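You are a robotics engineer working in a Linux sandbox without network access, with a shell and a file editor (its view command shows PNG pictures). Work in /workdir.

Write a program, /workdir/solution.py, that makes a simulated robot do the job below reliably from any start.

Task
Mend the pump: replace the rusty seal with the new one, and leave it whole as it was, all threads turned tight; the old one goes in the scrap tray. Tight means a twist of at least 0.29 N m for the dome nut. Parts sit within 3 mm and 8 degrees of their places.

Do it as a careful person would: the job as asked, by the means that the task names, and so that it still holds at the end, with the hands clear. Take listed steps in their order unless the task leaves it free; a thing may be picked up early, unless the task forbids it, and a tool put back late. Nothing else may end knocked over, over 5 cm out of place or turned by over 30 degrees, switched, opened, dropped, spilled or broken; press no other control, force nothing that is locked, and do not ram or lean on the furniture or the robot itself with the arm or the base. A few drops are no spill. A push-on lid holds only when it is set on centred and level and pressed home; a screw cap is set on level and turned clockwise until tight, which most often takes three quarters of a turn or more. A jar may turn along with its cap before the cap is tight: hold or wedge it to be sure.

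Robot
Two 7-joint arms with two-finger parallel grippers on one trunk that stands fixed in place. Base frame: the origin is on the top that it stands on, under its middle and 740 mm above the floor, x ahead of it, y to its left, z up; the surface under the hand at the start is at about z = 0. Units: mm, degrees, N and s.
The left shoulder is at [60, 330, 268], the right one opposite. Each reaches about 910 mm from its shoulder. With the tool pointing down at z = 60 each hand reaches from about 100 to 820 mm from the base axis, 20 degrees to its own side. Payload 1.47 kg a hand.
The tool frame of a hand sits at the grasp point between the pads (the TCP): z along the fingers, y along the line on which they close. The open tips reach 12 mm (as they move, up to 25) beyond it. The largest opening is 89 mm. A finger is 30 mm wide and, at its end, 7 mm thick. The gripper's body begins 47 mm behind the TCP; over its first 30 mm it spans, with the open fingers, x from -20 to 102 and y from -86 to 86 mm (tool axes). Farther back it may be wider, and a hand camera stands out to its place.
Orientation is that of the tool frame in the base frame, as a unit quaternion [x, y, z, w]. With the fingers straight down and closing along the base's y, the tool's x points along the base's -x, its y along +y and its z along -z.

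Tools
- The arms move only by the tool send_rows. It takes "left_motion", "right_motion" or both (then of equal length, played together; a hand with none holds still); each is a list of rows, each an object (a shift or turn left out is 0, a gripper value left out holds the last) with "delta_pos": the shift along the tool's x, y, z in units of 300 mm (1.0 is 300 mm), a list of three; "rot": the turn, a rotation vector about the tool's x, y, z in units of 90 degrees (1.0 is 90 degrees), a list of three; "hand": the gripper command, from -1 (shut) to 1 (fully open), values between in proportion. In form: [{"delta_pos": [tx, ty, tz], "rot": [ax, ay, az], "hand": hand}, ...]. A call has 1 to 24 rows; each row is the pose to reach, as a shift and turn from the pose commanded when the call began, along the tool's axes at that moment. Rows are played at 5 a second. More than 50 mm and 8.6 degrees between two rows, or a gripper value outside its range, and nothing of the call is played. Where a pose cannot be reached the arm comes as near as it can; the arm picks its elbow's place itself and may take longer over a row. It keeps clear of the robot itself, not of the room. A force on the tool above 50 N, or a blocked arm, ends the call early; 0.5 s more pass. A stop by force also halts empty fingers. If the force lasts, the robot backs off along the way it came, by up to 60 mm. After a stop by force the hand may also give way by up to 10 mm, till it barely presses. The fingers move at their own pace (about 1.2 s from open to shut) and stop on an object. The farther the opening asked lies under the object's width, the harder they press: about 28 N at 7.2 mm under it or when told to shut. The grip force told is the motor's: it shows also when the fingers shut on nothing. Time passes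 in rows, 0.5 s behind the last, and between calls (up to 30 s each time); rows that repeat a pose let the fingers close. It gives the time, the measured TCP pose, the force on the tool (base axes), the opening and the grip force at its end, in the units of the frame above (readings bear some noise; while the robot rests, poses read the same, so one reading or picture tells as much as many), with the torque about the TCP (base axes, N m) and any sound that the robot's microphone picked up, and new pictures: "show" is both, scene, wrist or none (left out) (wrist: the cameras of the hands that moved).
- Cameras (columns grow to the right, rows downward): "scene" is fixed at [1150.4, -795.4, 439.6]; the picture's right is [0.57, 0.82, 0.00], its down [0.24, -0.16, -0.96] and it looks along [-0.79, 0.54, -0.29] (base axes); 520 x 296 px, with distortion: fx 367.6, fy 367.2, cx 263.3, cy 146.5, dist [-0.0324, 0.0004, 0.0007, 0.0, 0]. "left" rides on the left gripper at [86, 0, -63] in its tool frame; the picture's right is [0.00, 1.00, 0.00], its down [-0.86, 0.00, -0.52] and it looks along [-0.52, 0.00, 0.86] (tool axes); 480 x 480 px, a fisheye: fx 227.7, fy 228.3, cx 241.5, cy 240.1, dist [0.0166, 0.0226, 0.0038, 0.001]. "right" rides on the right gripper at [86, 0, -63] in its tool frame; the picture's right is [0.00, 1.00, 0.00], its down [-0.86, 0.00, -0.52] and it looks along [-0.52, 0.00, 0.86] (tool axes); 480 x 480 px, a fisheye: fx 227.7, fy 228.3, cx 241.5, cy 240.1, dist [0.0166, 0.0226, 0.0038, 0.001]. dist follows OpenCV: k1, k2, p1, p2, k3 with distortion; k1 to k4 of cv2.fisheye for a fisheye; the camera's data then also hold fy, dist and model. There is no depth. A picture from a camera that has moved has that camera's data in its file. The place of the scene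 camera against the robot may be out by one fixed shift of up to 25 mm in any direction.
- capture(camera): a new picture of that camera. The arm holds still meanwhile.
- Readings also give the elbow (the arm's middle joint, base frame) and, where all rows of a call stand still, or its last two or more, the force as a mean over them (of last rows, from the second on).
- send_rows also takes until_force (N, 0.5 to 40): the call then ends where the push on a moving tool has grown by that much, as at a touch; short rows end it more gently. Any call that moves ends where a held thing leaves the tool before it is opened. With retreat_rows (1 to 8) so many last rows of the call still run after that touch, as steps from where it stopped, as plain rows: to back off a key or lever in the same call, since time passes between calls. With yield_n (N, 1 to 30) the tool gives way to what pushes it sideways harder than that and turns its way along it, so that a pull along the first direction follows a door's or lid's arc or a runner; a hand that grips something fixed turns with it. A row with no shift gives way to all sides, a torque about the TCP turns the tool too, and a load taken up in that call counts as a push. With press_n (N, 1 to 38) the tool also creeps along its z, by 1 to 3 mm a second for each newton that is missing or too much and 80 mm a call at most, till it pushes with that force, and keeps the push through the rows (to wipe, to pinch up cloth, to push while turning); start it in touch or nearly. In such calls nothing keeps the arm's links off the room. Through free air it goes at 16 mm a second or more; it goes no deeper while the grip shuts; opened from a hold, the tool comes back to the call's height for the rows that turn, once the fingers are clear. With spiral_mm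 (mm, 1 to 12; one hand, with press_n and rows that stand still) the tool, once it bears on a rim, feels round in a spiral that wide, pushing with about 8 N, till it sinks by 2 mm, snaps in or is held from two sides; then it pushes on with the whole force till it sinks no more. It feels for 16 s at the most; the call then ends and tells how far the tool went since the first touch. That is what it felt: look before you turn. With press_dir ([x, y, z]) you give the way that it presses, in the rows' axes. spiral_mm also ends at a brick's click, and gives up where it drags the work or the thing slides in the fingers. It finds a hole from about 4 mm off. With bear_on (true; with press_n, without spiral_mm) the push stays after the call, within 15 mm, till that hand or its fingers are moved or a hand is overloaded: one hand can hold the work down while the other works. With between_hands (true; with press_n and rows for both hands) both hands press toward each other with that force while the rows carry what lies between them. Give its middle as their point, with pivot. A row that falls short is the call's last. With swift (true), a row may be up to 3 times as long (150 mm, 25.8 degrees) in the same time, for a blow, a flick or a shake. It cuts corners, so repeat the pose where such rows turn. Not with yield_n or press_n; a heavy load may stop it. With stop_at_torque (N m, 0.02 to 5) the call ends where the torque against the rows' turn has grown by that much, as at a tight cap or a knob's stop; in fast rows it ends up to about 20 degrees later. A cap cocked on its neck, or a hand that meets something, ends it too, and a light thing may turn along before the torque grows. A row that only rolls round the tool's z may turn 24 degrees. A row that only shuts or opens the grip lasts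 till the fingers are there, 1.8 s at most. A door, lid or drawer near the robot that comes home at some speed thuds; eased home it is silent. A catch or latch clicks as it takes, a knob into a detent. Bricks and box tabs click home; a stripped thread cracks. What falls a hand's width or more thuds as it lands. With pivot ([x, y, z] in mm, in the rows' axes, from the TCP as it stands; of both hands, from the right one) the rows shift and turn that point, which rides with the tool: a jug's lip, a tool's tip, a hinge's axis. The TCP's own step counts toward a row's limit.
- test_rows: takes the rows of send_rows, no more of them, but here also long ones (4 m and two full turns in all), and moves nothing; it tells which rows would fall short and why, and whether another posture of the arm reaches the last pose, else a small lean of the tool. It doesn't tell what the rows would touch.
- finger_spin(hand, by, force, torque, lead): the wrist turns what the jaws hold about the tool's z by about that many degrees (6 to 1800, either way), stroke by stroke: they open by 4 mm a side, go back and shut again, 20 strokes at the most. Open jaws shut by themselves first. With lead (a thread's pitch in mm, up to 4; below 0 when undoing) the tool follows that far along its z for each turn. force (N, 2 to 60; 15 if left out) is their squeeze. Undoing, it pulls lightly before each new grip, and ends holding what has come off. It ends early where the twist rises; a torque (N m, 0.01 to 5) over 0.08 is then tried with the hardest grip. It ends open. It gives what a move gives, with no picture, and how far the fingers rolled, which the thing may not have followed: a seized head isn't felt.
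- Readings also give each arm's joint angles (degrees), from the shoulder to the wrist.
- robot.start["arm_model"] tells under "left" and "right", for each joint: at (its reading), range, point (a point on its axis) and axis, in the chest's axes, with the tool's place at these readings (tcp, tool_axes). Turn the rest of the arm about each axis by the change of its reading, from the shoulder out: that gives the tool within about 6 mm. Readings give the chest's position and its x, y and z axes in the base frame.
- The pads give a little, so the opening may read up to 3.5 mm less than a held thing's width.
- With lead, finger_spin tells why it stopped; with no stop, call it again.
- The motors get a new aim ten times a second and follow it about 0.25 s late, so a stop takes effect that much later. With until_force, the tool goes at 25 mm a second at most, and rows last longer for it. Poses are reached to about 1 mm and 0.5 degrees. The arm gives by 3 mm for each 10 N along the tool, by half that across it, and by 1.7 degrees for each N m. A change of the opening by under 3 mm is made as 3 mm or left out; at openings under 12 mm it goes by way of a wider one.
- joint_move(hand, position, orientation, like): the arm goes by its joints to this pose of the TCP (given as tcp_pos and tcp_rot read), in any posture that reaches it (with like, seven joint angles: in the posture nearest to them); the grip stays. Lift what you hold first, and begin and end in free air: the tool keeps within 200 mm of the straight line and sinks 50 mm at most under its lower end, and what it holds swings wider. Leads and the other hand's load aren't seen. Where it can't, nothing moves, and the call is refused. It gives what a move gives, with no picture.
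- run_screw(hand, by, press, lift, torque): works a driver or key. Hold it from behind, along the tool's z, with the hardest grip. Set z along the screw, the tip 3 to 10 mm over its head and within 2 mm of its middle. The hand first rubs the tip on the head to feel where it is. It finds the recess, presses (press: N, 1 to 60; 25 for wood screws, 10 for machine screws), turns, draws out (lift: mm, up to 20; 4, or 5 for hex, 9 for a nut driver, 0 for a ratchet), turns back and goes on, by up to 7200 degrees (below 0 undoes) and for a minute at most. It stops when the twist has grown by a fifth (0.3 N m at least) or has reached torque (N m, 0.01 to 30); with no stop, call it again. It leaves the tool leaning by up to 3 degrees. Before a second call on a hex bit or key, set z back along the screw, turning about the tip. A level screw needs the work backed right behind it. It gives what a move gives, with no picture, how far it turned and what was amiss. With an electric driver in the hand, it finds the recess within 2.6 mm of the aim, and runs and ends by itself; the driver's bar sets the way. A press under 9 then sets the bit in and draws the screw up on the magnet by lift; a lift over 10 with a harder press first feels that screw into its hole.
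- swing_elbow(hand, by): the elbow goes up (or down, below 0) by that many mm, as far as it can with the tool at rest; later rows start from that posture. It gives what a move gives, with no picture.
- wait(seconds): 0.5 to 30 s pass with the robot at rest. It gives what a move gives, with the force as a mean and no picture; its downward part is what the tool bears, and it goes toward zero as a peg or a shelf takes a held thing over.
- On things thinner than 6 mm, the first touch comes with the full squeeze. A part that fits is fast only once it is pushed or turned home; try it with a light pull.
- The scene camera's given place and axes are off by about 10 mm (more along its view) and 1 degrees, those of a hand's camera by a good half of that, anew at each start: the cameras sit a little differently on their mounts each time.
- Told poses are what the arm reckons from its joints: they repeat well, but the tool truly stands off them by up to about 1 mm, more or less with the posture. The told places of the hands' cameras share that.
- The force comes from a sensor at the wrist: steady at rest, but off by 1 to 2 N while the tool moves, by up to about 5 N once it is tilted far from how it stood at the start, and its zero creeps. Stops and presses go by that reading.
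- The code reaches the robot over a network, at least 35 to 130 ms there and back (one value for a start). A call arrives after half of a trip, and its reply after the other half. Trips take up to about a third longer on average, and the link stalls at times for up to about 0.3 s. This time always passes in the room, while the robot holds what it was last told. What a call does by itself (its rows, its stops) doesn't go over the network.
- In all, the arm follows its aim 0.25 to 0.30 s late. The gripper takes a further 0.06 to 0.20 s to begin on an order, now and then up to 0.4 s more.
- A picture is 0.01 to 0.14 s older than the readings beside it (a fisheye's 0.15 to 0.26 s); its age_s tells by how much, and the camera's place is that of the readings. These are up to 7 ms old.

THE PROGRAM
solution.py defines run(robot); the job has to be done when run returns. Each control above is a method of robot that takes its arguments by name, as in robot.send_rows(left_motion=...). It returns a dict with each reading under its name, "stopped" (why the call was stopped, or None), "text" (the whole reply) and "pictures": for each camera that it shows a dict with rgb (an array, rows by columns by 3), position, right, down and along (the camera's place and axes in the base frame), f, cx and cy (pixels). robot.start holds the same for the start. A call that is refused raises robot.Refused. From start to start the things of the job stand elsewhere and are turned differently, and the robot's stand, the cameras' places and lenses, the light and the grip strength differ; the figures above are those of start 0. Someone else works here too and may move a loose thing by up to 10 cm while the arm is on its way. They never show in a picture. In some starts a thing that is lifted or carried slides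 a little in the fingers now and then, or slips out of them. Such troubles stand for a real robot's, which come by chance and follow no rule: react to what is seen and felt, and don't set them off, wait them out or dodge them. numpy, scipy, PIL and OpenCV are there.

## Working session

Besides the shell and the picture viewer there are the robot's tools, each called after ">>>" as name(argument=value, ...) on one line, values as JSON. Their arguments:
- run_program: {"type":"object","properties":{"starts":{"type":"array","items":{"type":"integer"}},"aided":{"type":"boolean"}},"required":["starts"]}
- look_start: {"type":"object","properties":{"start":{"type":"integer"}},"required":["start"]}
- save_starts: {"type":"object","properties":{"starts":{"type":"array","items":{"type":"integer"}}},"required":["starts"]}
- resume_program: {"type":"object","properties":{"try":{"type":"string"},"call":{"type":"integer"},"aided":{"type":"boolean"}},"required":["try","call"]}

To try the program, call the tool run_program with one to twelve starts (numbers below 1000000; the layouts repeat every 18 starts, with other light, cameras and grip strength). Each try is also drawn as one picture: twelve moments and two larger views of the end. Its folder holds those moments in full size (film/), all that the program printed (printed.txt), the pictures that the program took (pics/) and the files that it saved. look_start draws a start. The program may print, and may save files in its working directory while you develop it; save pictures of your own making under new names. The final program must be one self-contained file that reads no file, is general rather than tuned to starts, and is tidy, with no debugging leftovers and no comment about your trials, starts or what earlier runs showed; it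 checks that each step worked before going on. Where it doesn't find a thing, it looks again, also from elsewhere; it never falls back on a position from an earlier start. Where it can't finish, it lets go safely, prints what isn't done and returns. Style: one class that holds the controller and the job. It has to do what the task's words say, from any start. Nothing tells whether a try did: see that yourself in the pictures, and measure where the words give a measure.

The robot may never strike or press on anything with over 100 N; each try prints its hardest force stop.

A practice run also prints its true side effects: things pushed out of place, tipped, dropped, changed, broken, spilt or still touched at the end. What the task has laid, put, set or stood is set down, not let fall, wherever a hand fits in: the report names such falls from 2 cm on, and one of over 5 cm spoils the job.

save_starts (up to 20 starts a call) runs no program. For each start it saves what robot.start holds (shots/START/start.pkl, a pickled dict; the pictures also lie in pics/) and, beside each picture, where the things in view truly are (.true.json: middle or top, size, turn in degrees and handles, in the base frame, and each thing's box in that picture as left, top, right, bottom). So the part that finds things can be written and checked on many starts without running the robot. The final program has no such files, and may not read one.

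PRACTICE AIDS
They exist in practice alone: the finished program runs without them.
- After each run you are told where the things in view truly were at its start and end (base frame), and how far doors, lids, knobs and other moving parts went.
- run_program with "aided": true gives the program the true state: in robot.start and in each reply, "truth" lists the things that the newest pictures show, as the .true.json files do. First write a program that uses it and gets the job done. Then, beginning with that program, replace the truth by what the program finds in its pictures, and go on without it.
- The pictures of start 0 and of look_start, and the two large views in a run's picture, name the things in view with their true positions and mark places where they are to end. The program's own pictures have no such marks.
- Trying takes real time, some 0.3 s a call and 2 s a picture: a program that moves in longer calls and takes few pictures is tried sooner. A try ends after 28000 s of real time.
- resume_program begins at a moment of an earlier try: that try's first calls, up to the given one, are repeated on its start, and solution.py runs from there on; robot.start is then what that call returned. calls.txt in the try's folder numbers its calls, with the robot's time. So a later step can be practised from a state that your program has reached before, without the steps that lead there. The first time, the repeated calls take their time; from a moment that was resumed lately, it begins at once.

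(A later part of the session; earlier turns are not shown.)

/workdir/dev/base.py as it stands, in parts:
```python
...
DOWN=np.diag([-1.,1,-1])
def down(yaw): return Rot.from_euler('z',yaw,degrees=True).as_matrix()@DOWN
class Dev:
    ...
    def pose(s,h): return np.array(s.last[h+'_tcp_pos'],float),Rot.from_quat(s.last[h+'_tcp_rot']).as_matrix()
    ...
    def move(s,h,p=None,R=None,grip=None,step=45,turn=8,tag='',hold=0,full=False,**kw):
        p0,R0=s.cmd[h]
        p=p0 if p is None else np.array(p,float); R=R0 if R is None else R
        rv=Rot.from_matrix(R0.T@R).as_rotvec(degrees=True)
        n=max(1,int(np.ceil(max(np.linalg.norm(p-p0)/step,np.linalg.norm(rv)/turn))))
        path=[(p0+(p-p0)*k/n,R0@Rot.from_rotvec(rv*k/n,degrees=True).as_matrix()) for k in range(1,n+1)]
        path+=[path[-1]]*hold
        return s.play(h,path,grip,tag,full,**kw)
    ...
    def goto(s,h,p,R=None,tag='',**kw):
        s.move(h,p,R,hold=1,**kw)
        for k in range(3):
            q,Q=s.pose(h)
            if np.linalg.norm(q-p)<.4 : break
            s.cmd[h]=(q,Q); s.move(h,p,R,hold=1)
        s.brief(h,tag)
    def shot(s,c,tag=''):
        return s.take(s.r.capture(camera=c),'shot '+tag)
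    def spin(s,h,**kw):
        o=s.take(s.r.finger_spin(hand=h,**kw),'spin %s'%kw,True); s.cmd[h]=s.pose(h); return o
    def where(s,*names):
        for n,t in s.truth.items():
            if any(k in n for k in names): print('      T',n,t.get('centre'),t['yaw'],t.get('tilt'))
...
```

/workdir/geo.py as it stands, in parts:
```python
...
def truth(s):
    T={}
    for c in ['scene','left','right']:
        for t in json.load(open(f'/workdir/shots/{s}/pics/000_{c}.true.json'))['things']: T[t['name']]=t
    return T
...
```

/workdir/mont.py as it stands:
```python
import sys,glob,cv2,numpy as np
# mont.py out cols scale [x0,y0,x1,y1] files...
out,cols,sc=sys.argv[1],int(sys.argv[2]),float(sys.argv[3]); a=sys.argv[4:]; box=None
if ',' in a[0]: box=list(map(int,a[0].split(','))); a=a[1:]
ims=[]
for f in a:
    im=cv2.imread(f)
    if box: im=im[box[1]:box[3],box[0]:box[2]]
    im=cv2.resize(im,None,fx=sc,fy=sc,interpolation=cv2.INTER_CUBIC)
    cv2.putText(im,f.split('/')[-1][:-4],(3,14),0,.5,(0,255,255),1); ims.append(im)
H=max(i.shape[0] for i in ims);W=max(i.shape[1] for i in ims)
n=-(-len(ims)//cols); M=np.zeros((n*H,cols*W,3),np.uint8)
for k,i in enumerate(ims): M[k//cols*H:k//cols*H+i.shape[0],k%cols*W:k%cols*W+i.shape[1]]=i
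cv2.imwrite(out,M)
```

>>> resume_program(try="008_start0", call=192, aided=true)

```text
start 0: the program ran to its end; ended at 476 s after 52 calls; force stops 1, the hardest at 87 N; side effects: pump motor is still touched; picture: runs/009_start0/film.png
truly, at the start (base frame, mm): new seal middle [390.0, -75.0, 9.0], turned -23.0 degrees; impeller middle [389.0, -247.0, 133.0], turned 135.0 degrees; dome nut middle [389.0, -247.0, 152.0], turned 135.0 degrees; rusty seal middle [389.0, -247.0, 115.0], turned 135.0 degrees; scrap tray top [537.0, -481.0, 4.0], turned 135.0 degrees; leaflet middle [340.0, -646.0, 133.0], turned 136.0 degrees; spares board middle [198.0, -85.0, 6.0], turned 135.0 degrees; coolant pump middle [389.0, -247.0, 76.0], turned 135.0 degrees
truly, at the end (base frame, mm): new seal middle [389.0, -248.0, 118.0], turned -16.0 degrees; impeller middle [328.0, -22.0, 9.0], turned 132.0 degrees; dome nut middle [297.0, -147.0, 9.0], turned 107.0 degrees; rusty seal middle [536.0, -482.0, 13.0], turned 135.0 degrees; scrap tray top [537.0, -481.0, 4.0], turned 135.0 degrees; coolant pump middle [389.0, -247.0, 76.0], turned 135.0 degrees; spares board middle [205.0, -73.0, 6.0], turned 134.0 degrees; pump spanner middle [665.0, -340.0, 25.0], turned 166.0 degrees; scrap tray middle [537.0, -481.0, 14.0], turned 135.0 degrees; spanner rest middle [665.0, -340.0, 11.0], turned 166.0 degrees; leaflet middle [340.0, -646.0, 133.0], turned 136.0 degrees
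.001] | right_force: [-16.6, -3.4, 33.3] | right_mean force: [-15.37, -3.94, 32.06] | right_ft_torque: [-0.11, 0.52, -0.01] | right_gripper_width: 0.0 | right_gripper_force: 23.0 | right_joint angles: [3.1, -22.2, 10.6, 147.4, 4.9, 54.5, 94.7] | right joints allow a turn about the tool's z of: [120.0, -320.0]
press [389.6, -247.2, 177.0] c [ 389.6 -247.2  177. ] F [-16.6, -3.4, 33.3] T [-0.11, 0.52, -0.01] w 0.0 
      T impeller [328.0, -22.0, 9.0] 132.0 0
open [389.5, -247.1, 176.5] c [ 389.6 -247.2  177. ] F [0.0, 0.0, 0.2] T [-0.01, 0.02, 0.0] w 75.3 
      T impeller [328.0, -22.0, 9.0] 132.0 0
   ! ['stops so far: 1, the hardest at 87 N', 'stopped in row 2 (right hand): the force on the tool passed its limit at 87 N (the reading']
   ! ['stops so far: 1, the hardest at 87 N']
   ! ['stops so far: 1, the hardest at 87 N']
   ! ['stops so far: 1, the hardest at 87 N']
low [237.5, -62.4, 39.2] c [237.  -63.   38.5] F [0.0, 0.0, 0.3] T [-0.02, 0.01, -0.01] w 40.6 
   ! ['stops so far: 1, the hardest at 87 N']
grip [237.6, -62.3, 39.3] c [237.  -63.   38.5] F [-0.2, 0.1, 0.7] T [0.02, -0.02, -0.01] w 17.2 
   ! ['stops so far: 1, the hardest at 87 N']
   ! ['heard: thud', 'stops so far: 1, the hardest at 87 N', 'stopped in row 4 (right hand): the held thing left the tool; the commanded pose is now the']
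   ! ['stops so far: 1, the hardest at 87 N']
   ! ['stops so far: 1, the hardest at 87 N']
   ! ['stops so far: 1, the hardest at 87 N']
   ! ['stops so far: 1, the hardest at 87 N']
over [389.2, -246.9, 182.8] c [ 389.2 -246.7  183. ] F [-0.2, 0.1, 0.1] T [-0.03, -0.03, 0.0] w 0.0 
      T dome nut [297.0, -147.0, 9.0] 107.0 90
   ! ['stops so far: 1, the hardest at 87 N']
touch [389.3, -246.7, 177.0] c [ 389.3 -246.7  177. ] F [-0.5, 0.0, 1.0] T [-0.03, -0.01, 0.0] w 0.0 ght hand): the force on the tool changed by as muc
      T dome nut [297.0, -147.0, 9.0] 107.0 90
## spin {'by': 900, 'force': 30, 'torque': 0.4, 'lead': 1.5} t: 475.6 | right_tcp_pos: [389.3, -246.7, 177.0] | right_tcp_rot: [0.924, -0.382, 0.0, 0.001] | right_force: [-0.3, 0.0, 0.3] | right_mean force: [-0.33, 0.08, 0.4] | right_ft_torque: [-0.01, -0.03, 0.0] | right_gripper_width: 0.0 | right_gripper_force: 20.4 | right_joint angles: [7.1, -21.9, 6.8, 147.2, 3.0, 54.7, 56.7] | stops so far: 1, the hardest at 87 N | fingers rolled: 0.0 | strokes: 0 | stopped: the jaws are shut, and hold nothing
      T impeller [328.0, -22.0, 9.0] 132.0 0
      T dome nut [297.0, -147.0, 9.0] 107.0 90
```

```bash
cd /workdir; cut -c1-700 runs/009_start0/printed.txt; ls runs/009_start0/pics/*png | xargs -n1 basename | tr '\n' ' '; tail -12 runs/009_start0/calls.txt
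```

```text
## press t: 407.1 | right_tcp_pos: [536.2, -481.0, 260.1] | right_tcp_rot: [0.924, -0.383, -0.001, 0.002] | right_force: [0.0, 0.0, 0.2] | right_mean force: [0.11, 0.02, 0.15] | right_ft_torque: [-0.02, 0.03, 0.0] | right_gripper_width: 45.2 | right_gripper_force: 0.0 | right_joint angles: [3.8, 5.0, -22.2, 106.1, 1.8, 69.3, 26.0]
press [388.4, -247.4, 131.0] c [ 388.4 -247.4  131. ] F [-6.0, 10.6, 29.5] T [0.14, 0.21, 0.01] w 32.8 
      T new seal [389.0, -248.0, 118.0] -16.0 1
rest [388.4, -247.4, 131.0] c [ 388.4 -247.4  131. ] F [-6.2, 10.5, 29.3] T [0.17, 0.19, 0.01] w 32.8 
open [388.4, -247.4, 131.0] c [ 388.4 -247.4  131. ] F [0.3, 0.0, -0.4] T [-0.03, 0.03, 0.02] w 49.9 
      T new seal [389.0, -248.0, 118.0] -16.0 0
low [325.7, -22.2, 24.9] c [326. -21.  24.] F [-3.3, -10.3, 23.7] T [-0.86, 0.75, 0.14] w 85.0 
   ! ['stopped in row 3 (right hand): the held thing left the tool; the commanded pose is now the']
grip [328.0, -16.5, 22.5] c [328.  -16.5  22.5] F [-0.6, -1.1, 4.2] T [-0.11, 0.13, 0.01] w 61.6 ght hand): the held thing left the tool; the comma
   ! ['stopped in row 3 (right hand): the held thing left the tool; the commanded pose is now the']
over [389.0, -246.8, 180.1] c [ 389.2 -246.7  180. ] F [-0.1, 0.0, 0.3] T [-0.01, 0.0, 0.0] w 0.0 
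      T impeller [328.0, -22.0, 9.0] 132.0 0
touch [389.1, -246.9, 177.0] c [ 389.1 -246.9  177. ] F [0.1, 0.0, 0.4] T [-0.01, 0.02, 0.0] w 0.0 ght hand): the force on the tool changed by as muc
      T impeller [328.0, -22.0, 9.0] 132.0 0
## seek t: 440.9 | right_tcp_pos: [389.5, -247.2, 177.0] | right_tcp_rot: [0.74, -0.673, 0.002, -0.003] | right_force: [-2.4, -0.5, 5.2] | right_ft_torque: [0.0, 0.08, 0.02] | right_gripper_width: 0.0 | right_gripper_force: 22.2 | right_joint angles: [3.2, -22.5, 10.5, 147.6, 5.0, 54.3, 94.7] | right joints allow a turn about the tool's z of: [130.0, -320.0]
seek [389.5, -247.2, 177.0] c [ 389.5 -247.2  177. ] F [-2.4, -0.5, 5.2] T [0.0, 0.08, 0.02] w 0.0 
      T impeller [328.0, -22.0, 9.0] 132.0 0
[-0.41 -0.06 95.43]
## press t: 444.8 | right_tcp_pos: [389.5, -247.2, 177.0] | right_tcp_rot: [0.739, -0.674, 0.002, -0.002] | right_force: [-13.5, -4.7, 30.3] | right_mean force: [-14.54, -3.76, 30.18] | right_ft_torque: [-0.14, 0.47, 0.03] | right_gripper_width: 0.0 | right_gripper_force: 22.1 | right_joint angles: [3.1, -22.4, 10.6, 147.5, 4.9, 54.3, 94.8] | right joints allow a turn about the tool's z of: [120.0, -320.0]
press [389.5, -247.2, 177.0] c [ 389.5 -247.2  177. ] F [-13.5, -4.7, 30.3] T [-0.14, 0.47, 0.03] w 0.0 
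      T impeller [328.0, -22.0, 9.0] 132.0 0
## press t: 448.7 | right_tcp_pos: [389.6, -247.2, 177.0] | right_tcp_rot: [0.739, -0.674, 0.001, -0.001] | right_force: [-16.6, -3.4, 33.3] | right_mean force: [-15.37, -3.94, 32.06] | right_ft_torque: [-0.11, 0.52, -0.01] | right_gripper_width: 0.0 | right_gripper_force: 23.0 | right_joint angles: [3.1, -22.2, 10.6, 147.4, 4.9, 54.5, 94.7] | right joints allow a turn about the tool's z of: [120.0, -320.0]
press [389.6, -247.2, 177.0] c [ 389.6 -247.2  177. ] F [-16.6, -3.4, 33.3] T [-0.11, 0.52, -0.01] w 0.0 
      T impeller [328.0, -22.0, 9.0] 132.0 0
open [389.5, -247.1, 176.5] c [ 389.6 -247.2  177. ] F [0.0, 0.0, 0.2] T [-0.01, 0.02, 0.0] w 75.3 
      T impeller [328.0, -22.0, 9.0] 132.0 0
   ! ['stops so far: 1, the hardest at 87 N', 'stopped in row 2 (right hand): the force on the tool passed its limit at 87 N (the reading']
   ! ['stops so far: 1, the hardest at 87 N']
   ! ['stops so far: 1, the hardest at 87 N']
   ! ['stops so far: 1, the hardest at 87 N']
low [237.5, -62.4, 39.2] c [237.  -63.   38.5] F [0.0, 0.0, 0.3] T [-0.02, 0.01, -0.01] w 40.6 
   ! ['stops so far: 1, the hardest at 87 N']
grip [237.6, -62.3, 39.3] c [237.  -63.   38.5] F [-0.2, 0.1, 0.7] T [0.02, -0.02, -0.01] w 17.2 
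   ! ['stops so far: 1, the hardest at 87 N']
   ! ['heard: thud', 'stops so far: 1, the hardest at 87 N', 'stopped in row 4 (right hand): the held thing left the tool; the commanded pose is now the']
   ! ['stops so far: 1, the hardest at 87 N']
   ! ['stops so far: 1, the hardest at 87 N']
   ! ['stops so far: 1, the hardest at 87 N']
   ! ['stops so far: 1, the hardest at 87 N']
over [389.2, -246.9, 182.8] c [ 389.2 -246.7  183. ] F [-0.2, 0.1, 0.1] T [-0.03, -0.03, 0.0] w 0.0 
      T dome nut [297.0, -147.0, 9.0] 107.0 90
   ! ['stops so far: 1, the hardest at 87 N']
touch [389.3, -246.7, 177.0] c [ 389.3 -246.7  177. ] F [-0.5, 0.0, 1.0] T [-0.03, -0.01, 0.0] w 0.0 ght hand): the force on the tool changed by as muc
      T dome nut [297.0, -147.0, 9.0] 107.0 90
## spin {'by': 900, 'force': 30, 'torque': 0.4, 'lead': 1.5} t: 475.6 | right_tcp_pos: [389.3, -246.7, 177.0] | right_tcp_rot: [0.924, -0.382, 0.0, 0.001] | right_force: [-0.3, 0.0, 0.3] | right_mean force: [-0.33, 0.08, 0.4] | right_ft_torque: [-0.01, -0.03, 0.0] | right_gripper_width: 0.0 | right_gripper_force: 20.4 | right_joint angles: [7.1, -21.9, 6.8, 147.2, 3.0, 54.7, 56.7] | stops so far: 1, the hardest at 87 N | fingers rolled: 0.0 | strokes: 0 | stopped: the jaws are shut, and hold nothing
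      T impeller [328.0, -22.0, 9.0] 132.0 0
      T dome nut [297.0, -147.0, 9.0] 107.0 90
223_left.png 227_left.png 237_right.png 243_right.png 245_right.png 247_right.png 249_right.png 252_right.png 255_right.png 258_right.png 264_right.png 271_right.png 274_right.png 276_right.png 233 463.9 s capture
234 465.4 s send_rows
235 466.6 s send_rows
236 468.0 s send_rows
237 469.0 s send_rows
238 470.0 s send_rows
239 471.0 s send_rows
240 471.1 s capture
241 473.4 s send_rows
242 473.5 s capture
243 475.6 s finger_spin
244 475.7 s capture
```

```bash
cd /workdir; python3 mont.py tmp.png 4 1.8 140,160,340,380 runs/008_start0/pics/{185,188,192,204,220}_left.png runs/009_start0/pics/{223,227}_left.png runs/009_start0/pics/{237,255,258,264}_right.png runs/008_start0/pics/175_right.png
```

```text
(no output)
```

View /workdir/tmp.png

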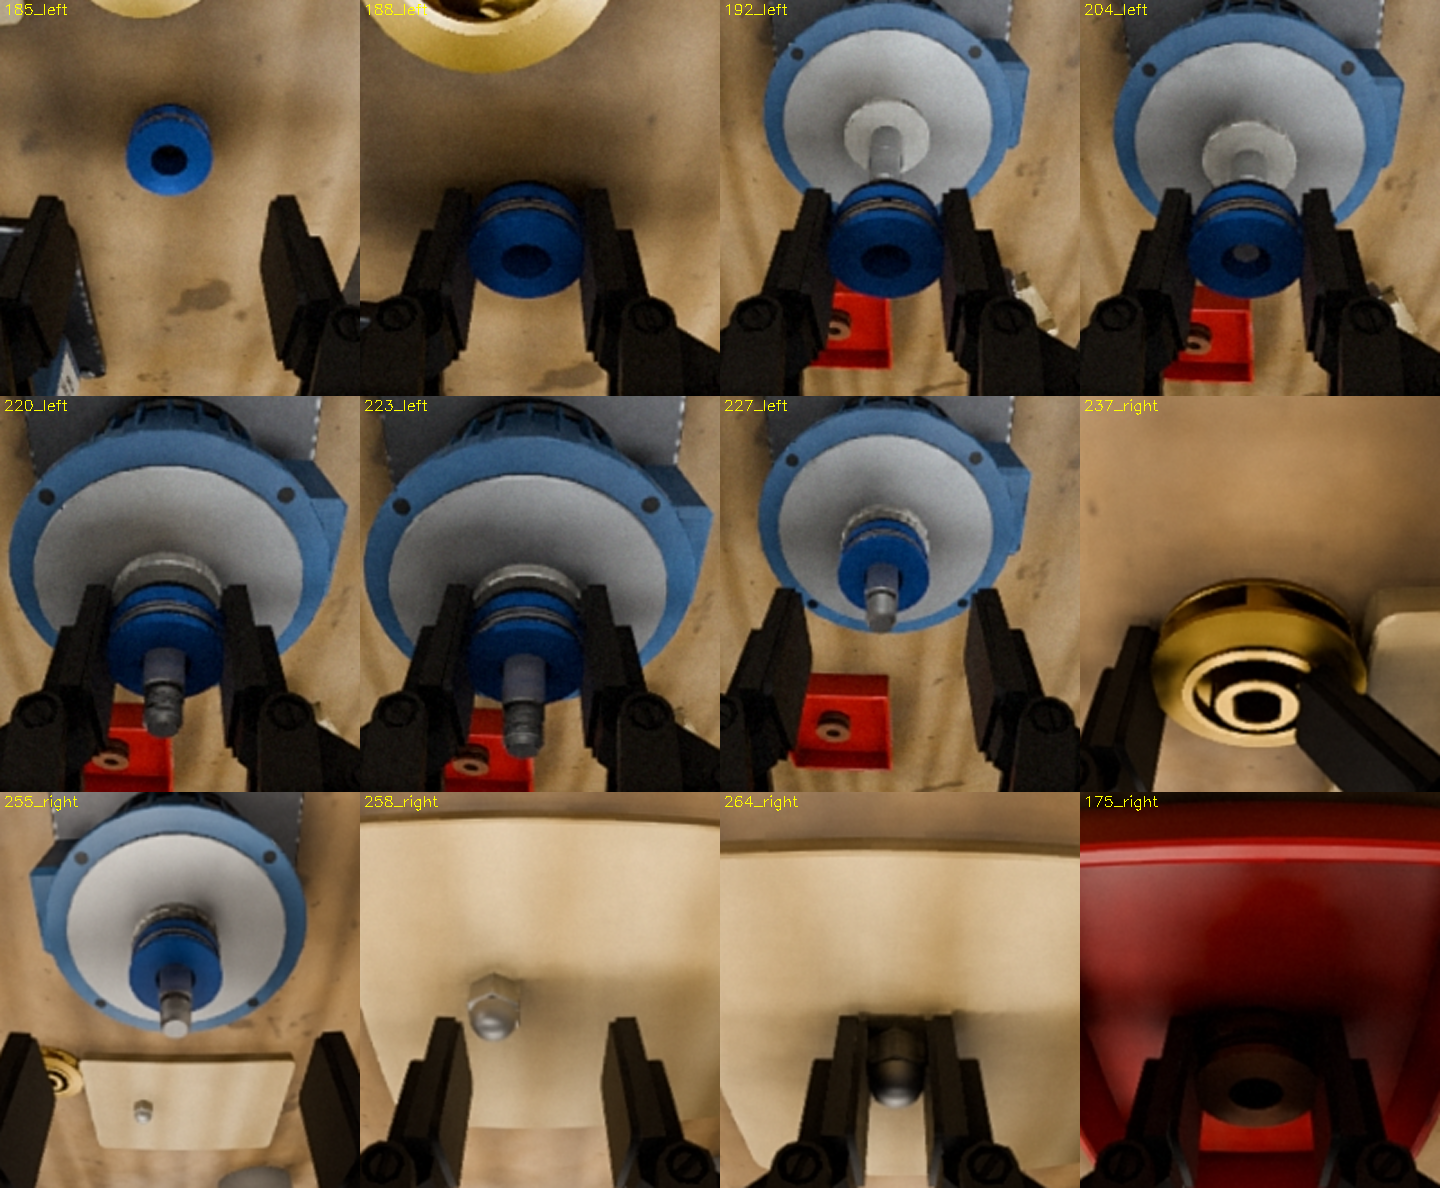

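```bash
cd /workdir; sed -n 192,199p runs/009_start0/calls.txt; cat > dev/e9.py <<'E'
def exp(d):
    h='left'; c=np.array([389.2,-246.7]); Y=down(135)
    def at(xy,z): return np.array([xy[0],xy[1],z])
    R=d.pose(h)[1]
    d.move(h,at(c,160),R); d.goto(h,at(c,160),R,grip=17,tag='straddle')
    d.move(h,at(c,140),until_force=4,step=2,tag='touch')
    d.move(h,hold=15,press_n=30,tag='press'); d.shot(h); d.where('new')
    d.move(h,hold=10,press_n=30,tag='press'); d.shot(h); d.where('new')
    d.move(h,at(c,200),tag='up'); d.shot(h); d.where('new')
    d.move(h,[300,150,300],down(0))
    h='right'; B=np.array([326.,-21]); Y=down(135+90)
    d.move(h,at(B,260),Y,grip=75); d.move(h,at(B,80),Y); d.shot(h); d.move(h,at(B,45),Y); d.move(h,at(B,24),Y,tag='low',until_force=5,step=5); d.move(h,grip=0,hold=3,tag='grip'); d.shot(h)
    d.move(h,at(B,200),Y); Y2=down(225+40); d.move(h,at(c,200),Y2); d.goto(h,at(c,180),Y2,tag='over'); d.shot(h); d.where('imp')
    d.move(h,at(c,160),Y2,until_force=4,step=2,tag='touch'); d.shot(h); d.where('imp')
    d.move(h,R=down(225-40),turn=4,press_n=5,stop_at_torque=.15,tag='seek'); d.shot(h); d.where('imp')
    print(Rot.from_matrix(d.pose(h)[1]@DOWN).as_euler('xyz',degrees=True))
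    d.move(h,hold=8,press_n=15,tag='press'); d.shot(h); d.where('imp')
    d.move(h,hold=15,press_n=32,tag='press'); d.shot(h); d.where('imp')
    d.move(h,grip=75,hold=3,tag='open'); d.move(h,at(c,200)); d.shot(h); d.where('imp'); Y=down(135)
    d.move(h,at(c,200),Y); d.shot(h)
    A=np.array(d.truth['dome nut']['centre'][:2])
    d.move(h,at(A,200),Y,grip=40); d.move(h,at(A,80),Y); d.shot(h);d.move(h,at(A,60),Y); d.move(h,at(A,38.5),Y,tag='low',until_force=5,step=5); d.move(h,grip=0,hold=3,tag='grip'); d.shot(h)
    d.move(h,at(A,200),Y); d.move(h,at(c,200),Y); d.goto(h,at(c,183),Y,tag='over'); d.shot(h); d.where('nut')
    if d.last['right_gripper_width']<10: return
    d.move(h,at(c,168),Y,until_force=4,step=1,tag='touch'); d.shot(h); d.where('nut')
    for k in range(3):
        o=d.spin(h,by=900,force=30,torque=.4,lead=1.5); d.shot(h); d.where('nut','imp')
        if 'stopped:' in o['text']: break
E
cat dev/base.py dev/e9.py > solution.py
```

```text
192 404.3 s send_rows
193 407.1 s send_rows
194 407.2 s capture
195 408.4 s send_rows
196 410.6 s send_rows
197 412.0 s send_rows
198 412.1 s capture
199 415.5 s send_rows
```

>>> resume_program(try="009_start0", call=196, aided=true)

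```text
start 0: the program ran to its end; ended at 483 s after 55 calls; force stops 1, the hardest at 50 N; side effects: pump seal is still touched; pump impeller is still touched; picture: runs/010_start0/film.png
truly, at the start (base frame, mm): new seal middle [390.0, -75.0, 9.0], turned -23.0 degrees; impeller middle [389.0, -247.0, 133.0], turned 135.0 degrees; dome nut middle [389.0, -247.0, 152.0], turned 135.0 degrees; rusty seal middle [389.0, -247.0, 115.0], turned 135.0 degrees; scrap tray top [537.0, -481.0, 4.0], turned 135.0 degrees; leaflet middle [340.0, -646.0, 133.0], turned 136.0 degrees; spares board middle [198.0, -85.0, 6.0], turned 135.0 degrees; coolant pump middle [389.0, -247.0, 76.0], turned 135.0 degrees
truly, at the end (base frame, mm): new seal middle [302.0, 150.0, 263.0], turned 30.0 degrees; impeller middle [389.0, -245.0, 150.0], turned 97.0 degrees; dome nut middle [209.0, -141.0, 21.0], turned 167.0 degrees; rusty seal middle [536.0, -482.0, 13.0], turned 135.0 degrees; scrap tray top [537.0, -481.0, 4.0], turned 135.0 degrees; coolant pump middle [389.0, -247.0, 76.0], turned 135.0 degrees; spares board middle [195.0, -87.0, 6.0], turned 135.0 degrees; pump spanner middle [665.0, -340.0, 25.0], turned 166.0 degrees; scrap tray middle [537.0, -481.0, 14.0], turned 135.0 degrees; spanner rest middle [665.0, -340.0, 11.0], turned 166.0 degrees; leaflet middle [340.0, -646.0, 133.0], turned 136.0 degrees
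 0.02] w 32.8 
      T new seal [391.0, -247.0, 163.0] -15.0 0
low [325.5, -21.4, 23.7] c [326. -21.  24.] F [0.0, -0.1, 0.2] T [0.0, 0.01, 0.0] w 75.3 
grip [325.6, -21.2, 24.0] c [326. -21.  24.] F [-0.2, -0.3, 0.5] T [0.03, -0.02, 0.01] w 56.2 
over [388.7, -246.5, 179.8] c [ 389.2 -246.7  180. ] F [0.0, 0.0, -1.5] T [-0.01, 0.01, 0.0] w 56.2 
      T impeller [388.0, -246.0, 165.0] 175.0 0
touch [389.1, -246.8, 174.1] c [ 389.1 -246.8  174.1] F [0.0, -1.5, -0.3] T [-0.09, -0.04, 0.0] w 56.2 ght hand): the force on the tool changed by as muc
      T impeller [389.0, -246.0, 160.0] 175.0 0
seek [389.6, -246.4, 170.4] c [ 389.6 -246.4  170.4] F [-0.1, -0.1, -1.7] T [0.0, 0.0, -0.01] w 56.2 
      T impeller [390.0, -247.0, 153.0] 95.0 0
[   0.01    0.23 -174.84]
press [389.7, -246.4, 167.6] c [ 389.7 -246.4  167.6] F [-7.8, -2.2, 13.3] T [-0.05, 0.21, 0.0] w 56.2 
      T impeller [390.0, -247.0, 150.0] 95.0 0
   ! ['stops so far: 1, the hardest at 50 N', 'stopped in row 16 (right hand): the force on the tool passed its limit at 50 N (the readin']
press [393.6, -246.0, 122.0] c [ 393.6 -246.   122. ] F [-1.8, -0.4, 1.7] T [-0.08, 0.02, -0.01] w 54.2 ight hand): the force on the tool passed its limit
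      T impeller [390.0, -246.0, 151.0] 95.0 15
   ! ['stops so far: 1, the hardest at 50 N']
open [393.5, -245.6, 121.1] c [ 393.6 -246.   122. ] F [-0.1, -0.1, 0.5] T [-0.01, -0.01, 0.0] w 75.3 
   ! ['stops so far: 1, the hardest at 50 N']
      T impeller [390.0, -246.0, 150.0] 95.0 12
   ! ['stops so far: 1, the hardest at 50 N']
   ! ['stops so far: 1, the hardest at 50 N']
   ! ['stops so far: 1, the hardest at 50 N']
   ! ['stops so far: 1, the hardest at 50 N']
   ! ['stops so far: 1, the hardest at 50 N']
low [237.4, -62.6, 37.5] c [237.  -63.   38.5] F [-0.3, 0.2, 0.5] T [-0.04, -0.03, 0.0] w 40.2 
   ! ['stops so far: 1, the hardest at 50 N']
grip [237.6, -62.4, 37.8] c [237.  -63.   38.5] F [0.1, 0.4, 1.6] T [0.03, -0.03, 0.0] w 16.8 
   ! ['stops so far: 1, the hardest at 50 N', 'stopped in row 4 (right hand): the held thing left the tool; the commanded pose is now the']
   ! ['stops so far: 1, the hardest at 50 N']
   ! ['stops so far: 1, the hardest at 50 N']
   ! ['stops so far: 1, the hardest at 50 N']
   ! ['stops so far: 1, the hardest at 50 N']
   ! ['stops so far: 1, the hardest at 50 N']
over [389.7, -246.9, 184.2] c [ 389.2 -246.7  183. ] F [-0.3, -2.2, 10.8] T [-0.14, -0.02, 0.01] w 0.0 
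      T dome nut [209.0, -141.0, 21.0] 167.0 90
```

```bash
cd /workdir; cut -c1-800 runs/010_start0/printed.txt; ls runs/010_start0/pics/*png | xargs -n1 basename | tr '\n' ' '; tail -12 runs/010_start0/calls.txt
```

```text
straddle [387.1, -245.5, 157.9] c [ 389.2 -246.7  160. ] F [-9.1, 4.7, -15.2] T [0.15, 0.25, -0.01] w 32.8 
touch [387.1, -245.5, 158.0] c [ 387.1 -245.5  158. ] F [-0.2, 0.4, -0.8] T [-0.05, 0.05, 0.0] w 32.8 ft hand): the force on the tool changed by as much
press [387.9, -247.1, 130.5] c [ 387.9 -247.1  130.5] F [-7.4, 13.1, 30.5] T [0.31, 0.19, -0.02] w 32.8 
      T new seal [389.0, -248.0, 115.0] -15.0 0
press [387.9, -247.1, 130.6] c [ 387.9 -247.1  130.6] F [-7.1, 13.0, 30.3] T [0.32, 0.21, -0.01] w 32.8 
      T new seal [389.0, -248.0, 115.0] -15.0 0
up [389.3, -245.9, 178.6] c [ 389.2 -246.7  200. ] F [0.2, 0.2, -0.6] T [-0.06, 0.01, 0.02] w 32.8 
      T new seal [391.0, -247.0, 163.0] -15.0 0
low [325.5, -21.4, 23.7] c [326. -21.  24.] F [0.0, -0.1, 0.2] T [0.0, 0.01, 0.0] w 75.3 
grip [325.6, -21.2, 24.0] c [326. -21.  24.] F [-0.2, -0.3, 0.5] T [0.03, -0.02, 0.01] w 56.2 
over [388.7, -246.5, 179.8] c [ 389.2 -246.7  180. ] F [0.0, 0.0, -1.5] T [-0.01, 0.01, 0.0] w 56.2 
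      T impeller [388.0, -246.0, 165.0] 175.0 0
touch [389.1, -246.8, 174.1] c [ 389.1 -246.8  174.1] F [0.0, -1.5, -0.3] T [-0.09, -0.04, 0.0] w 56.2 ght hand): the force on the tool changed by as muc
      T impeller [389.0, -246.0, 160.0] 175.0 0
seek [389.6, -246.4, 170.4] c [ 389.6 -246.4  170.4] F [-0.1, -0.1, -1.7] T [0.0, 0.0, -0.01] w 56.2 
      T impeller [390.0, -247.0, 153.0] 95.0 0
[   0.01    0.23 -174.84]
press [389.7, -246.4, 167.6] c [ 389.7 -246.4  167.6] F [-7.8, -2.2, 13.3] T [-0.05, 0.21, 0.0] w 56.2 
      T impeller [390.0, -247.0, 150.0] 95.0 0
   ! ['stops so far: 1, the hardest at 50 N', 'stopped in row 16 (right hand): the force on the tool passed its limit at 50 N (the readin']
press [393.6, -246.0, 122.0] c [ 393.6 -246.   122. ] F [-1.8, -0.4, 1.7] T [-0.08, 0.02, -0.01] w 54.2 ight hand): the force on the tool passed its limit
      T impeller [390.0, -246.0, 151.0] 95.0 15
   ! ['stops so far: 1, the hardest at 50 N']
open [393.5, -245.6, 121.1] c [ 393.6 -246.   122. ] F [-0.1, -0.1, 0.5] T [-0.01, -0.01, 0.0] w 75.3 
   ! ['stops so far: 1, the hardest at 50 N']
      T impeller [390.0, -246.0, 150.0] 95.0 12
   ! ['stops so far: 1, the hardest at 50 N']
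   ! ['stops so far: 1, the hardest at 50 N']
   ! ['stops so far: 1, the hardest at 50 N']
   ! ['stops so far: 1, the hardest at 50 N']
   ! ['stops so far: 1, the hardest at 50 N']
low [237.4, -62.6, 37.5] c [237.  -63.   38.5] F [-0.3, 0.2, 0.5] T [-0.04, -0.03, 0.0] w 40.2 
   ! ['stops so far: 1, the hardest at 50 N']
grip [237.6, -62.4, 37.8] c [237.  -63.   38.5] F [0.1, 0.4, 1.6] T [0.03, -0.03, 0.0] w 16.8 
   ! ['stops so far: 1, the hardest at 50 N', 'stopped in row 4 (right hand): the held thing left the tool; the commanded pose is now the']
   ! ['stops so far: 1, the hardest at 50 N']
   ! ['stops so far: 1, the hardest at 50 N']
   ! ['stops so far: 1, the hardest at 50 N']
   ! ['stops so far: 1, the hardest at 50 N']
   ! ['stops so far: 1, the hardest at 50 N']
over [389.7, -246.9, 184.2] c [ 389.2 -246.7  183. ] F [-0.3, -2.2, 10.8] T [-0.14, -0.02, 0.01] w 0.0 
      T dome nut [209.0, -141.0, 21.0] 167.0 90
234_left.png 236_left.png 239_left.png 243_right.png 247_right.png 254_right.png 257_right.png 260_right.png 262_right.png 264_right.png 267_right.png 269_right.png 272_right.png 277_right.png 284_right.png 240 471.4 s capture
241 472.2 s send_rows
242 473.8 s send_rows
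243 475.9 s send_rows
244 475.9 s capture
245 477.3 s send_rows
246 479.3 s send_rows
247 480.3 s send_rows
248 481.3 s send_rows
249 482.4 s send_rows
250 483.4 s send_rows
251 483.4 s capture
```

```bash
cd /workdir; cat > dev/e10.py <<'E'
def exp(d):
    h='right'
    p=d.pose(h)[0]
    for k in range(16):
        o=d.move(h,p+[0,0,10*(k+1)],step=5,tag='lift'); 
        if k%3==0: d.shot(h); d.where('nut')
        if o['stopped']: d.shot(h); d.where('nut'); break
E
cat dev/base.py dev/e10.py > solution.py
```

```text
(no output)
```

>>> resume_program(try="010_start0", call=243, aided=true)

```text
start 0: the program ran to its end; ended at 490 s after 22 calls; force stops 1, the hardest at 50 N; side effects: pump seal is still touched; pump nut is still touched; picture: runs/011_start0/film.png
truly, at the start (base frame, mm): new seal middle [390.0, -75.0, 9.0], turned -23.0 degrees; impeller middle [389.0, -247.0, 133.0], turned 135.0 degrees; dome nut middle [389.0, -247.0, 152.0], turned 135.0 degrees; rusty seal middle [389.0, -247.0, 115.0], turned 135.0 degrees; scrap tray top [537.0, -481.0, 4.0], turned 135.0 degrees; leaflet middle [340.0, -646.0, 133.0], turned 136.0 degrees; spares board middle [198.0, -85.0, 6.0], turned 135.0 degrees; coolant pump middle [389.0, -247.0, 76.0], turned 135.0 degrees
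truly, at the end (base frame, mm): new seal middle [302.0, 149.0, 267.0], turned 30.0 degrees; impeller middle [390.0, -248.0, 150.0], turned 95.0 degrees; dome nut middle [238.0, -61.0, 182.0], turned -45.0 degrees; rusty seal middle [536.0, -482.0, 13.0], turned 135.0 degrees; scrap tray top [537.0, -481.0, 4.0], turned 135.0 degrees; spares board middle [195.0, -87.0, 6.0], turned 135.0 degrees; coolant pump middle [389.0, -247.0, 76.0], turned 135.0 degrees
1] T [-0.03, -0.01, 0.0] w 16.8 
      T dome nut [238.0, -62.0, 31.0] -45.0 0
   ! ['stops so far: 1, the hardest at 50 N']
lift [238.8, -61.5, 60.9] c [239.  -61.6  61.3] F [-0.1, 0.1, 0.0] T [-0.02, -0.01, -0.01] w 16.8 
   ! ['stops so far: 1, the hardest at 50 N']
lift [238.8, -61.1, 70.8] c [239.  -61.6  71.3] F [-0.3, 0.2, -0.2] T [-0.04, -0.03, -0.02] w 16.8 
   ! ['stops so far: 1, the hardest at 50 N']
lift [238.8, -61.5, 80.7] c [239.  -61.6  81.3] F [-0.3, 0.0, -0.2] T [-0.02, -0.03, -0.01] w 16.8 
      T dome nut [238.0, -62.0, 61.0] -45.0 0
   ! ['stops so far: 1, the hardest at 50 N']
lift [238.4, -61.8, 91.1] c [239.  -61.6  91.3] F [-0.3, 0.0, -0.2] T [-0.02, -0.02, -0.01] w 16.8 
   ! ['stops so far: 1, the hardest at 50 N']
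lift [238.5, -61.4, 101.6] c [239.  -61.6 101.3] F [-0.1, 0.1, -0.1] T [-0.02, -0.01, -0.01] w 16.8 
   ! ['stops so far: 1, the hardest at 50 N']
lift [238.7, -61.2, 111.0] c [239.  -61.6 111.3] F [-0.4, 0.1, 0.1] T [-0.03, -0.05, -0.01] w 16.8 
      T dome nut [238.0, -61.0, 92.0] -45.0 0
   ! ['stops so far: 1, the hardest at 50 N']
lift [238.2, -61.5, 121.2] c [239.  -61.6 121.3] F [0.0, 0.1, -0.1] T [-0.01, 0.01, -0.01] w 16.8 
   ! ['stops so far: 1, the hardest at 50 N']
lift [238.6, -61.4, 130.6] c [239.  -61.6 131.3] F [-0.3, 0.0, -0.1] T [-0.01, -0.04, -0.01] w 16.8 
   ! ['stops so far: 1, the hardest at 50 N']
lift [238.4, -61.8, 140.6] c [239.  -61.6 141.3] F [-0.1, 0.1, 0.0] T [-0.01, 0.0, -0.01] w 16.8 
      T dome nut [238.0, -62.0, 121.0] -45.0 0
   ! ['stops so far: 1, the hardest at 50 N']
lift [238.3, -61.6, 151.5] c [239.  -61.6 151.3] F [-0.2, -0.2, -0.1] T [0.02, -0.01, 0.0] w 16.8 
   ! ['stops so far: 1, the hardest at 50 N']
lift [238.0, -62.1, 160.8] c [239.  -61.6 161.3] F [-0.2, 0.0, -0.1] T [-0.01, -0.01, -0.01] w 16.8 
   ! ['stops so far: 1, the hardest at 50 N']
lift [238.4, -61.7, 170.6] c [239.  -61.6 171.3] F [-0.1, 0.0, -0.2] T [-0.01, -0.01, -0.01] w 16.8 
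      T dome nut [238.0, -62.0, 151.0] -45.0 0
   ! ['stops so far: 1, the hardest at 50 N']
lift [238.1, -61.9, 181.1] c [239.  -61.6 181.3] F [-0.3, -0.1, -0.1] T [0.0, -0.02, 0.0] w 16.8 
   ! ['stops so far: 1, the hardest at 50 N']
lift [238.3, -61.9, 190.8] c [239.  -61.6 191.3] F [-0.1, 0.1, -0.2] T [-0.03, -0.01, -0.01] w 16.8 
   ! ['stops so far: 1, the hardest at 50 N']
lift [238.2, -61.3, 201.2] c [239.  -61.6 201.3] F [-0.2, -0.1, -0.2] T [0.0, -0.02, -0.01] w 16.8 
      T dome nut [238.0, -61.0, 182.0] -45.0 0
```

```bash
cd /workdir; grep -v "'stops so far: 1, the hardest at 50 N'\]" runs/011_start0/printed.txt | cut -c1-200
cat > dev/e11.py <<'E'
def exp(d):
    c=np.array(d.truth['dome nut']['centre'],float)
    def at(z): return np.array([c[0],c[1],z])
    def creep(n,dz,tag):
        for k in range(n):
            F=np.array(d.last[h+'_force'])
            o=d.move(h,d.cmd[h][0]+[F[0]*.12,F[1]*.12,dz],tag=tag,hold=2)
            if o['stopped']: break
    d.move('left',[250,200,390])
    h='right'
    d.move(h,at(400),down(135)); d.move(h,at(190),grip=75); d.goto(h,at(143),down(135))
    d.move(h,grip=0,hold=3,tag='grip'); creep(16,2,'pull')
    d.move(h,grip=75,hold=3); d.cmd[h]=d.pose(h); d.goto(h,at(200),down(135))
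    d.goto(h,at(168.5),down(135),grip=35); d.move(h,grip=0,hold=3,tag='grip nut')
    for a in range(1,12):
        d.move(h,R=down(135-1.5*a),hold=2,tag='tighten %d'%a)
        if abs(d.last['right_ft_torque'][2])>.9: break
    d.shot(h); d.where('nut')
E
cat dev/base.py dev/e11.py > solution.py
```

```text
lift [238.4, -61.9, 51.1] c [239.  -61.6  51.3] F [-0.2, 0.1, -0.1] T [-0.03, -0.01, 0.0] w 16.8 
      T dome nut [238.0, -62.0, 31.0] -45.0 0
lift [238.8, -61.5, 60.9] c [239.  -61.6  61.3] F [-0.1, 0.1, 0.0] T [-0.02, -0.01, -0.01] w 16.8 
lift [238.8, -61.1, 70.8] c [239.  -61.6  71.3] F [-0.3, 0.2, -0.2] T [-0.04, -0.03, -0.02] w 16.8 
lift [238.8, -61.5, 80.7] c [239.  -61.6  81.3] F [-0.3, 0.0, -0.2] T [-0.02, -0.03, -0.01] w 16.8 
      T dome nut [238.0, -62.0, 61.0] -45.0 0
lift [238.4, -61.8, 91.1] c [239.  -61.6  91.3] F [-0.3, 0.0, -0.2] T [-0.02, -0.02, -0.01] w 16.8 
lift [238.5, -61.4, 101.6] c [239.  -61.6 101.3] F [-0.1, 0.1, -0.1] T [-0.02, -0.01, -0.01] w 16.8 
lift [238.7, -61.2, 111.0] c [239.  -61.6 111.3] F [-0.4, 0.1, 0.1] T [-0.03, -0.05, -0.01] w 16.8 
      T dome nut [238.0, -61.0, 92.0] -45.0 0
lift [238.2, -61.5, 121.2] c [239.  -61.6 121.3] F [0.0, 0.1, -0.1] T [-0.01, 0.01, -0.01] w 16.8 
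lift [238.6, -61.4, 130.6] c [239.  -61.6 131.3] F [-0.3, 0.0, -0.1] T [-0.01, -0.04, -0.01] w 16.8 
lift [238.4, -61.8, 140.6] c [239.  -61.6 141.3] F [-0.1, 0.1, 0.0] T [-0.01, 0.0, -0.01] w 16.8 
      T dome nut [238.0, -62.0, 121.0] -45.0 0
lift [238.3, -61.6, 151.5] c [239.  -61.6 151.3] F [-0.2, -0.2, -0.1] T [0.02, -0.01, 0.0] w 16.8 
lift [238.0, -62.1, 160.8] c [239.  -61.6 161.3] F [-0.2, 0.0, -0.1] T [-0.01, -0.01, -0.01] w 16.8 
lift [238.4, -61.7, 170.6] c [239.  -61.6 171.3] F [-0.1, 0.0, -0.2] T [-0.01, -0.01, -0.01] w 16.8 
      T dome nut [238.0, -62.0, 151.0] -45.0 0
lift [238.1, -61.9, 181.1] c [239.  -61.6 181.3] F [-0.3, -0.1, -0.1] T [0.0, -0.02, 0.0] w 16.8 
lift [238.3, -61.9, 190.8] c [239.  -61.6 191.3] F [-0.1, 0.1, -0.2] T [-0.03, -0.01, -0.01] w 16.8 
lift [238.2, -61.3, 201.2] c [239.  -61.6 201.3] F [-0.2, -0.1, -0.2] T [0.0, -0.02, -0.01] w 16.8 
      T dome nut [238.0, -61.0, 182.0] -45.0 0
```

>>> run_program(starts=[1], aided=true)

```text
start 1: the program ran to its end; ended at 56 s after 41 calls; force stops 1, the hardest at 50 N; side effects: pump nut is still touched; picture: runs/012_start1/film.png
truly, at the start (base frame, mm): new seal middle [319.0, 9.0, 9.0], turned -69.0 degrees; impeller middle [389.0, -247.0, 133.0], turned 135.0 degrees; dome nut middle [389.0, -247.0, 152.0], turned 135.0 degrees; rusty seal middle [389.0, -247.0, 115.0], turned 135.0 degrees; scrap tray top [537.0, -481.0, 4.0], turned 135.0 degrees; coolant pump middle [389.0, -247.0, 76.0], turned 135.0 degrees; spares board middle [198.0, -85.0, 6.0], turned 135.0 degrees; leaflet middle [405.0, -719.0, 133.0], turned 152.0 degrees; scrap tray middle [537.0, -481.0, 14.0], turned 135.0 degrees
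truly, at the end (base frame, mm): new seal middle [319.0, 9.0, 9.0], turned -69.0 degrees; impeller middle [389.0, -248.0, 133.0], turned 135.0 degrees; dome nut middle [389.0, -248.0, 152.0], turned 134.0 degrees; rusty seal middle [389.0, -248.0, 115.0], turned 135.0 degrees; scrap tray top [537.0, -481.0, 4.0], turned 135.0 degrees; coolant pump middle [389.0, -248.0, 76.0], turned 135.0 degrees; spares board middle [198.0, -85.0, 6.0], turned 135.0 degrees; scrap tray middle [537.0, -481.0, 14.0], turned 135.0 degrees; pump spanner middle [696.0, -314.0, 25.0], turned 118.0 degrees; spanner rest middle [697.0, -314.0, 11.0], turned 118.0 degrees
ops so far: 1, the hardest at 50 N', 'stopped in row 3 (right hand): the force on the tool passed its limit at 50 N (the reading']
pull [389.1, -248.3, 155.3] c [ 389.1 -248.3  155.3] F [-9.5, -0.2, 4.5] T [-0.09, 0.27, 0.02] w 56.0 ght hand): the force on the tool passed its limit 
   ! ['stops so far: 1, the hardest at 50 N']
   ! ['stops so far: 1, the hardest at 50 N']
   ! ['stops so far: 1, the hardest at 50 N']
   ! ['stops so far: 1, the hardest at 50 N']
   ! ['stops so far: 1, the hardest at 50 N']
   ! ['stops so far: 1, the hardest at 50 N']
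   ! ['stops so far: 1, the hardest at 50 N']
   ! ['stops so far: 1, the hardest at 50 N']
grip nut [388.7, -248.4, 168.8] c [ 389.  -247.   168.5] F [-1.0, -1.8, -0.1] T [0.05, 0.17, -0.02] w 16.8 
   ! ['stops so far: 1, the hardest at 50 N']
tighten 1 [388.7, -248.3, 168.9] c [ 389.  -247.   168.5] F [-1.2, -3.5, 0.5] T [-0.02, 0.05, 0.25] w 17.2 
   ! ['stops so far: 1, the hardest at 50 N']
tighten 2 [388.6, -248.1, 168.9] c [ 389.  -247.   168.5] F [-0.8, -3.6, 0.2] T [-0.02, 0.03, 0.33] w 17.2 
   ! ['stops so far: 1, the hardest at 50 N']
tighten 3 [388.6, -248.2, 168.9] c [ 389.  -247.   168.5] F [-1.2, -2.8, 0.4] T [-0.08, -0.03, 0.34] w 17.6 
   ! ['stops so far: 1, the hardest at 50 N']
tighten 4 [388.6, -248.2, 168.9] c [ 389.  -247.   168.5] F [-0.7, -0.6, 0.5] T [-0.01, -0.03, 0.29] w 17.6 
   ! ['stops so far: 1, the hardest at 50 N']
tighten 5 [388.6, -248.2, 168.9] c [ 389.  -247.   168.5] F [0.3, -0.2, 0.5] T [0.04, -0.07, 0.29] w 18.0 
   ! ['stops so far: 1, the hardest at 50 N']
tighten 6 [388.5, -247.9, 168.6] c [ 389.  -247.   168.5] F [0.3, -0.4, 0.2] T [0.01, 0.01, 0.35] w 18.0 
   ! ['stops so far: 1, the hardest at 50 N']
tighten 7 [388.5, -247.9, 168.6] c [ 389.  -247.   168.5] F [-0.8, -0.5, 1.1] T [0.02, 0.13, 0.29] w 18.4 
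   ! ['stops so far: 1, the hardest at 50 N']
tighten 8 [388.6, -248.0, 168.6] c [ 389.  -247.   168.5] F [-2.7, -0.3, 0.4] T [0.1, -0.12, 0.24] w 18.4 
   ! ['stops so far: 1, the hardest at 50 N']
tighten 9 [388.7, -248.1, 168.6] c [ 389.  -247.   168.5] F [-1.1, -2.6, -0.1] T [0.0, -0.06, 0.23] w 18.8 
   ! ['stops so far: 1, the hardest at 50 N']
tighten 10 [388.6, -247.9, 168.6] c [ 389.  -247.   168.5] F [-0.6, -2.0, 0.4] T [-0.02, 0.03, 0.26] w 18.8 
   ! ['stops so far: 1, the hardest at 50 N']
tighten 11 [388.6, -248.0, 168.6] c [ 389.  -247.   168.5] F [-0.1, -0.5, 0.2] T [0.04, -0.12, 0.2] w 18.8 
      T dome nut [389.0, -248.0, 152.0] 134.0 0
```

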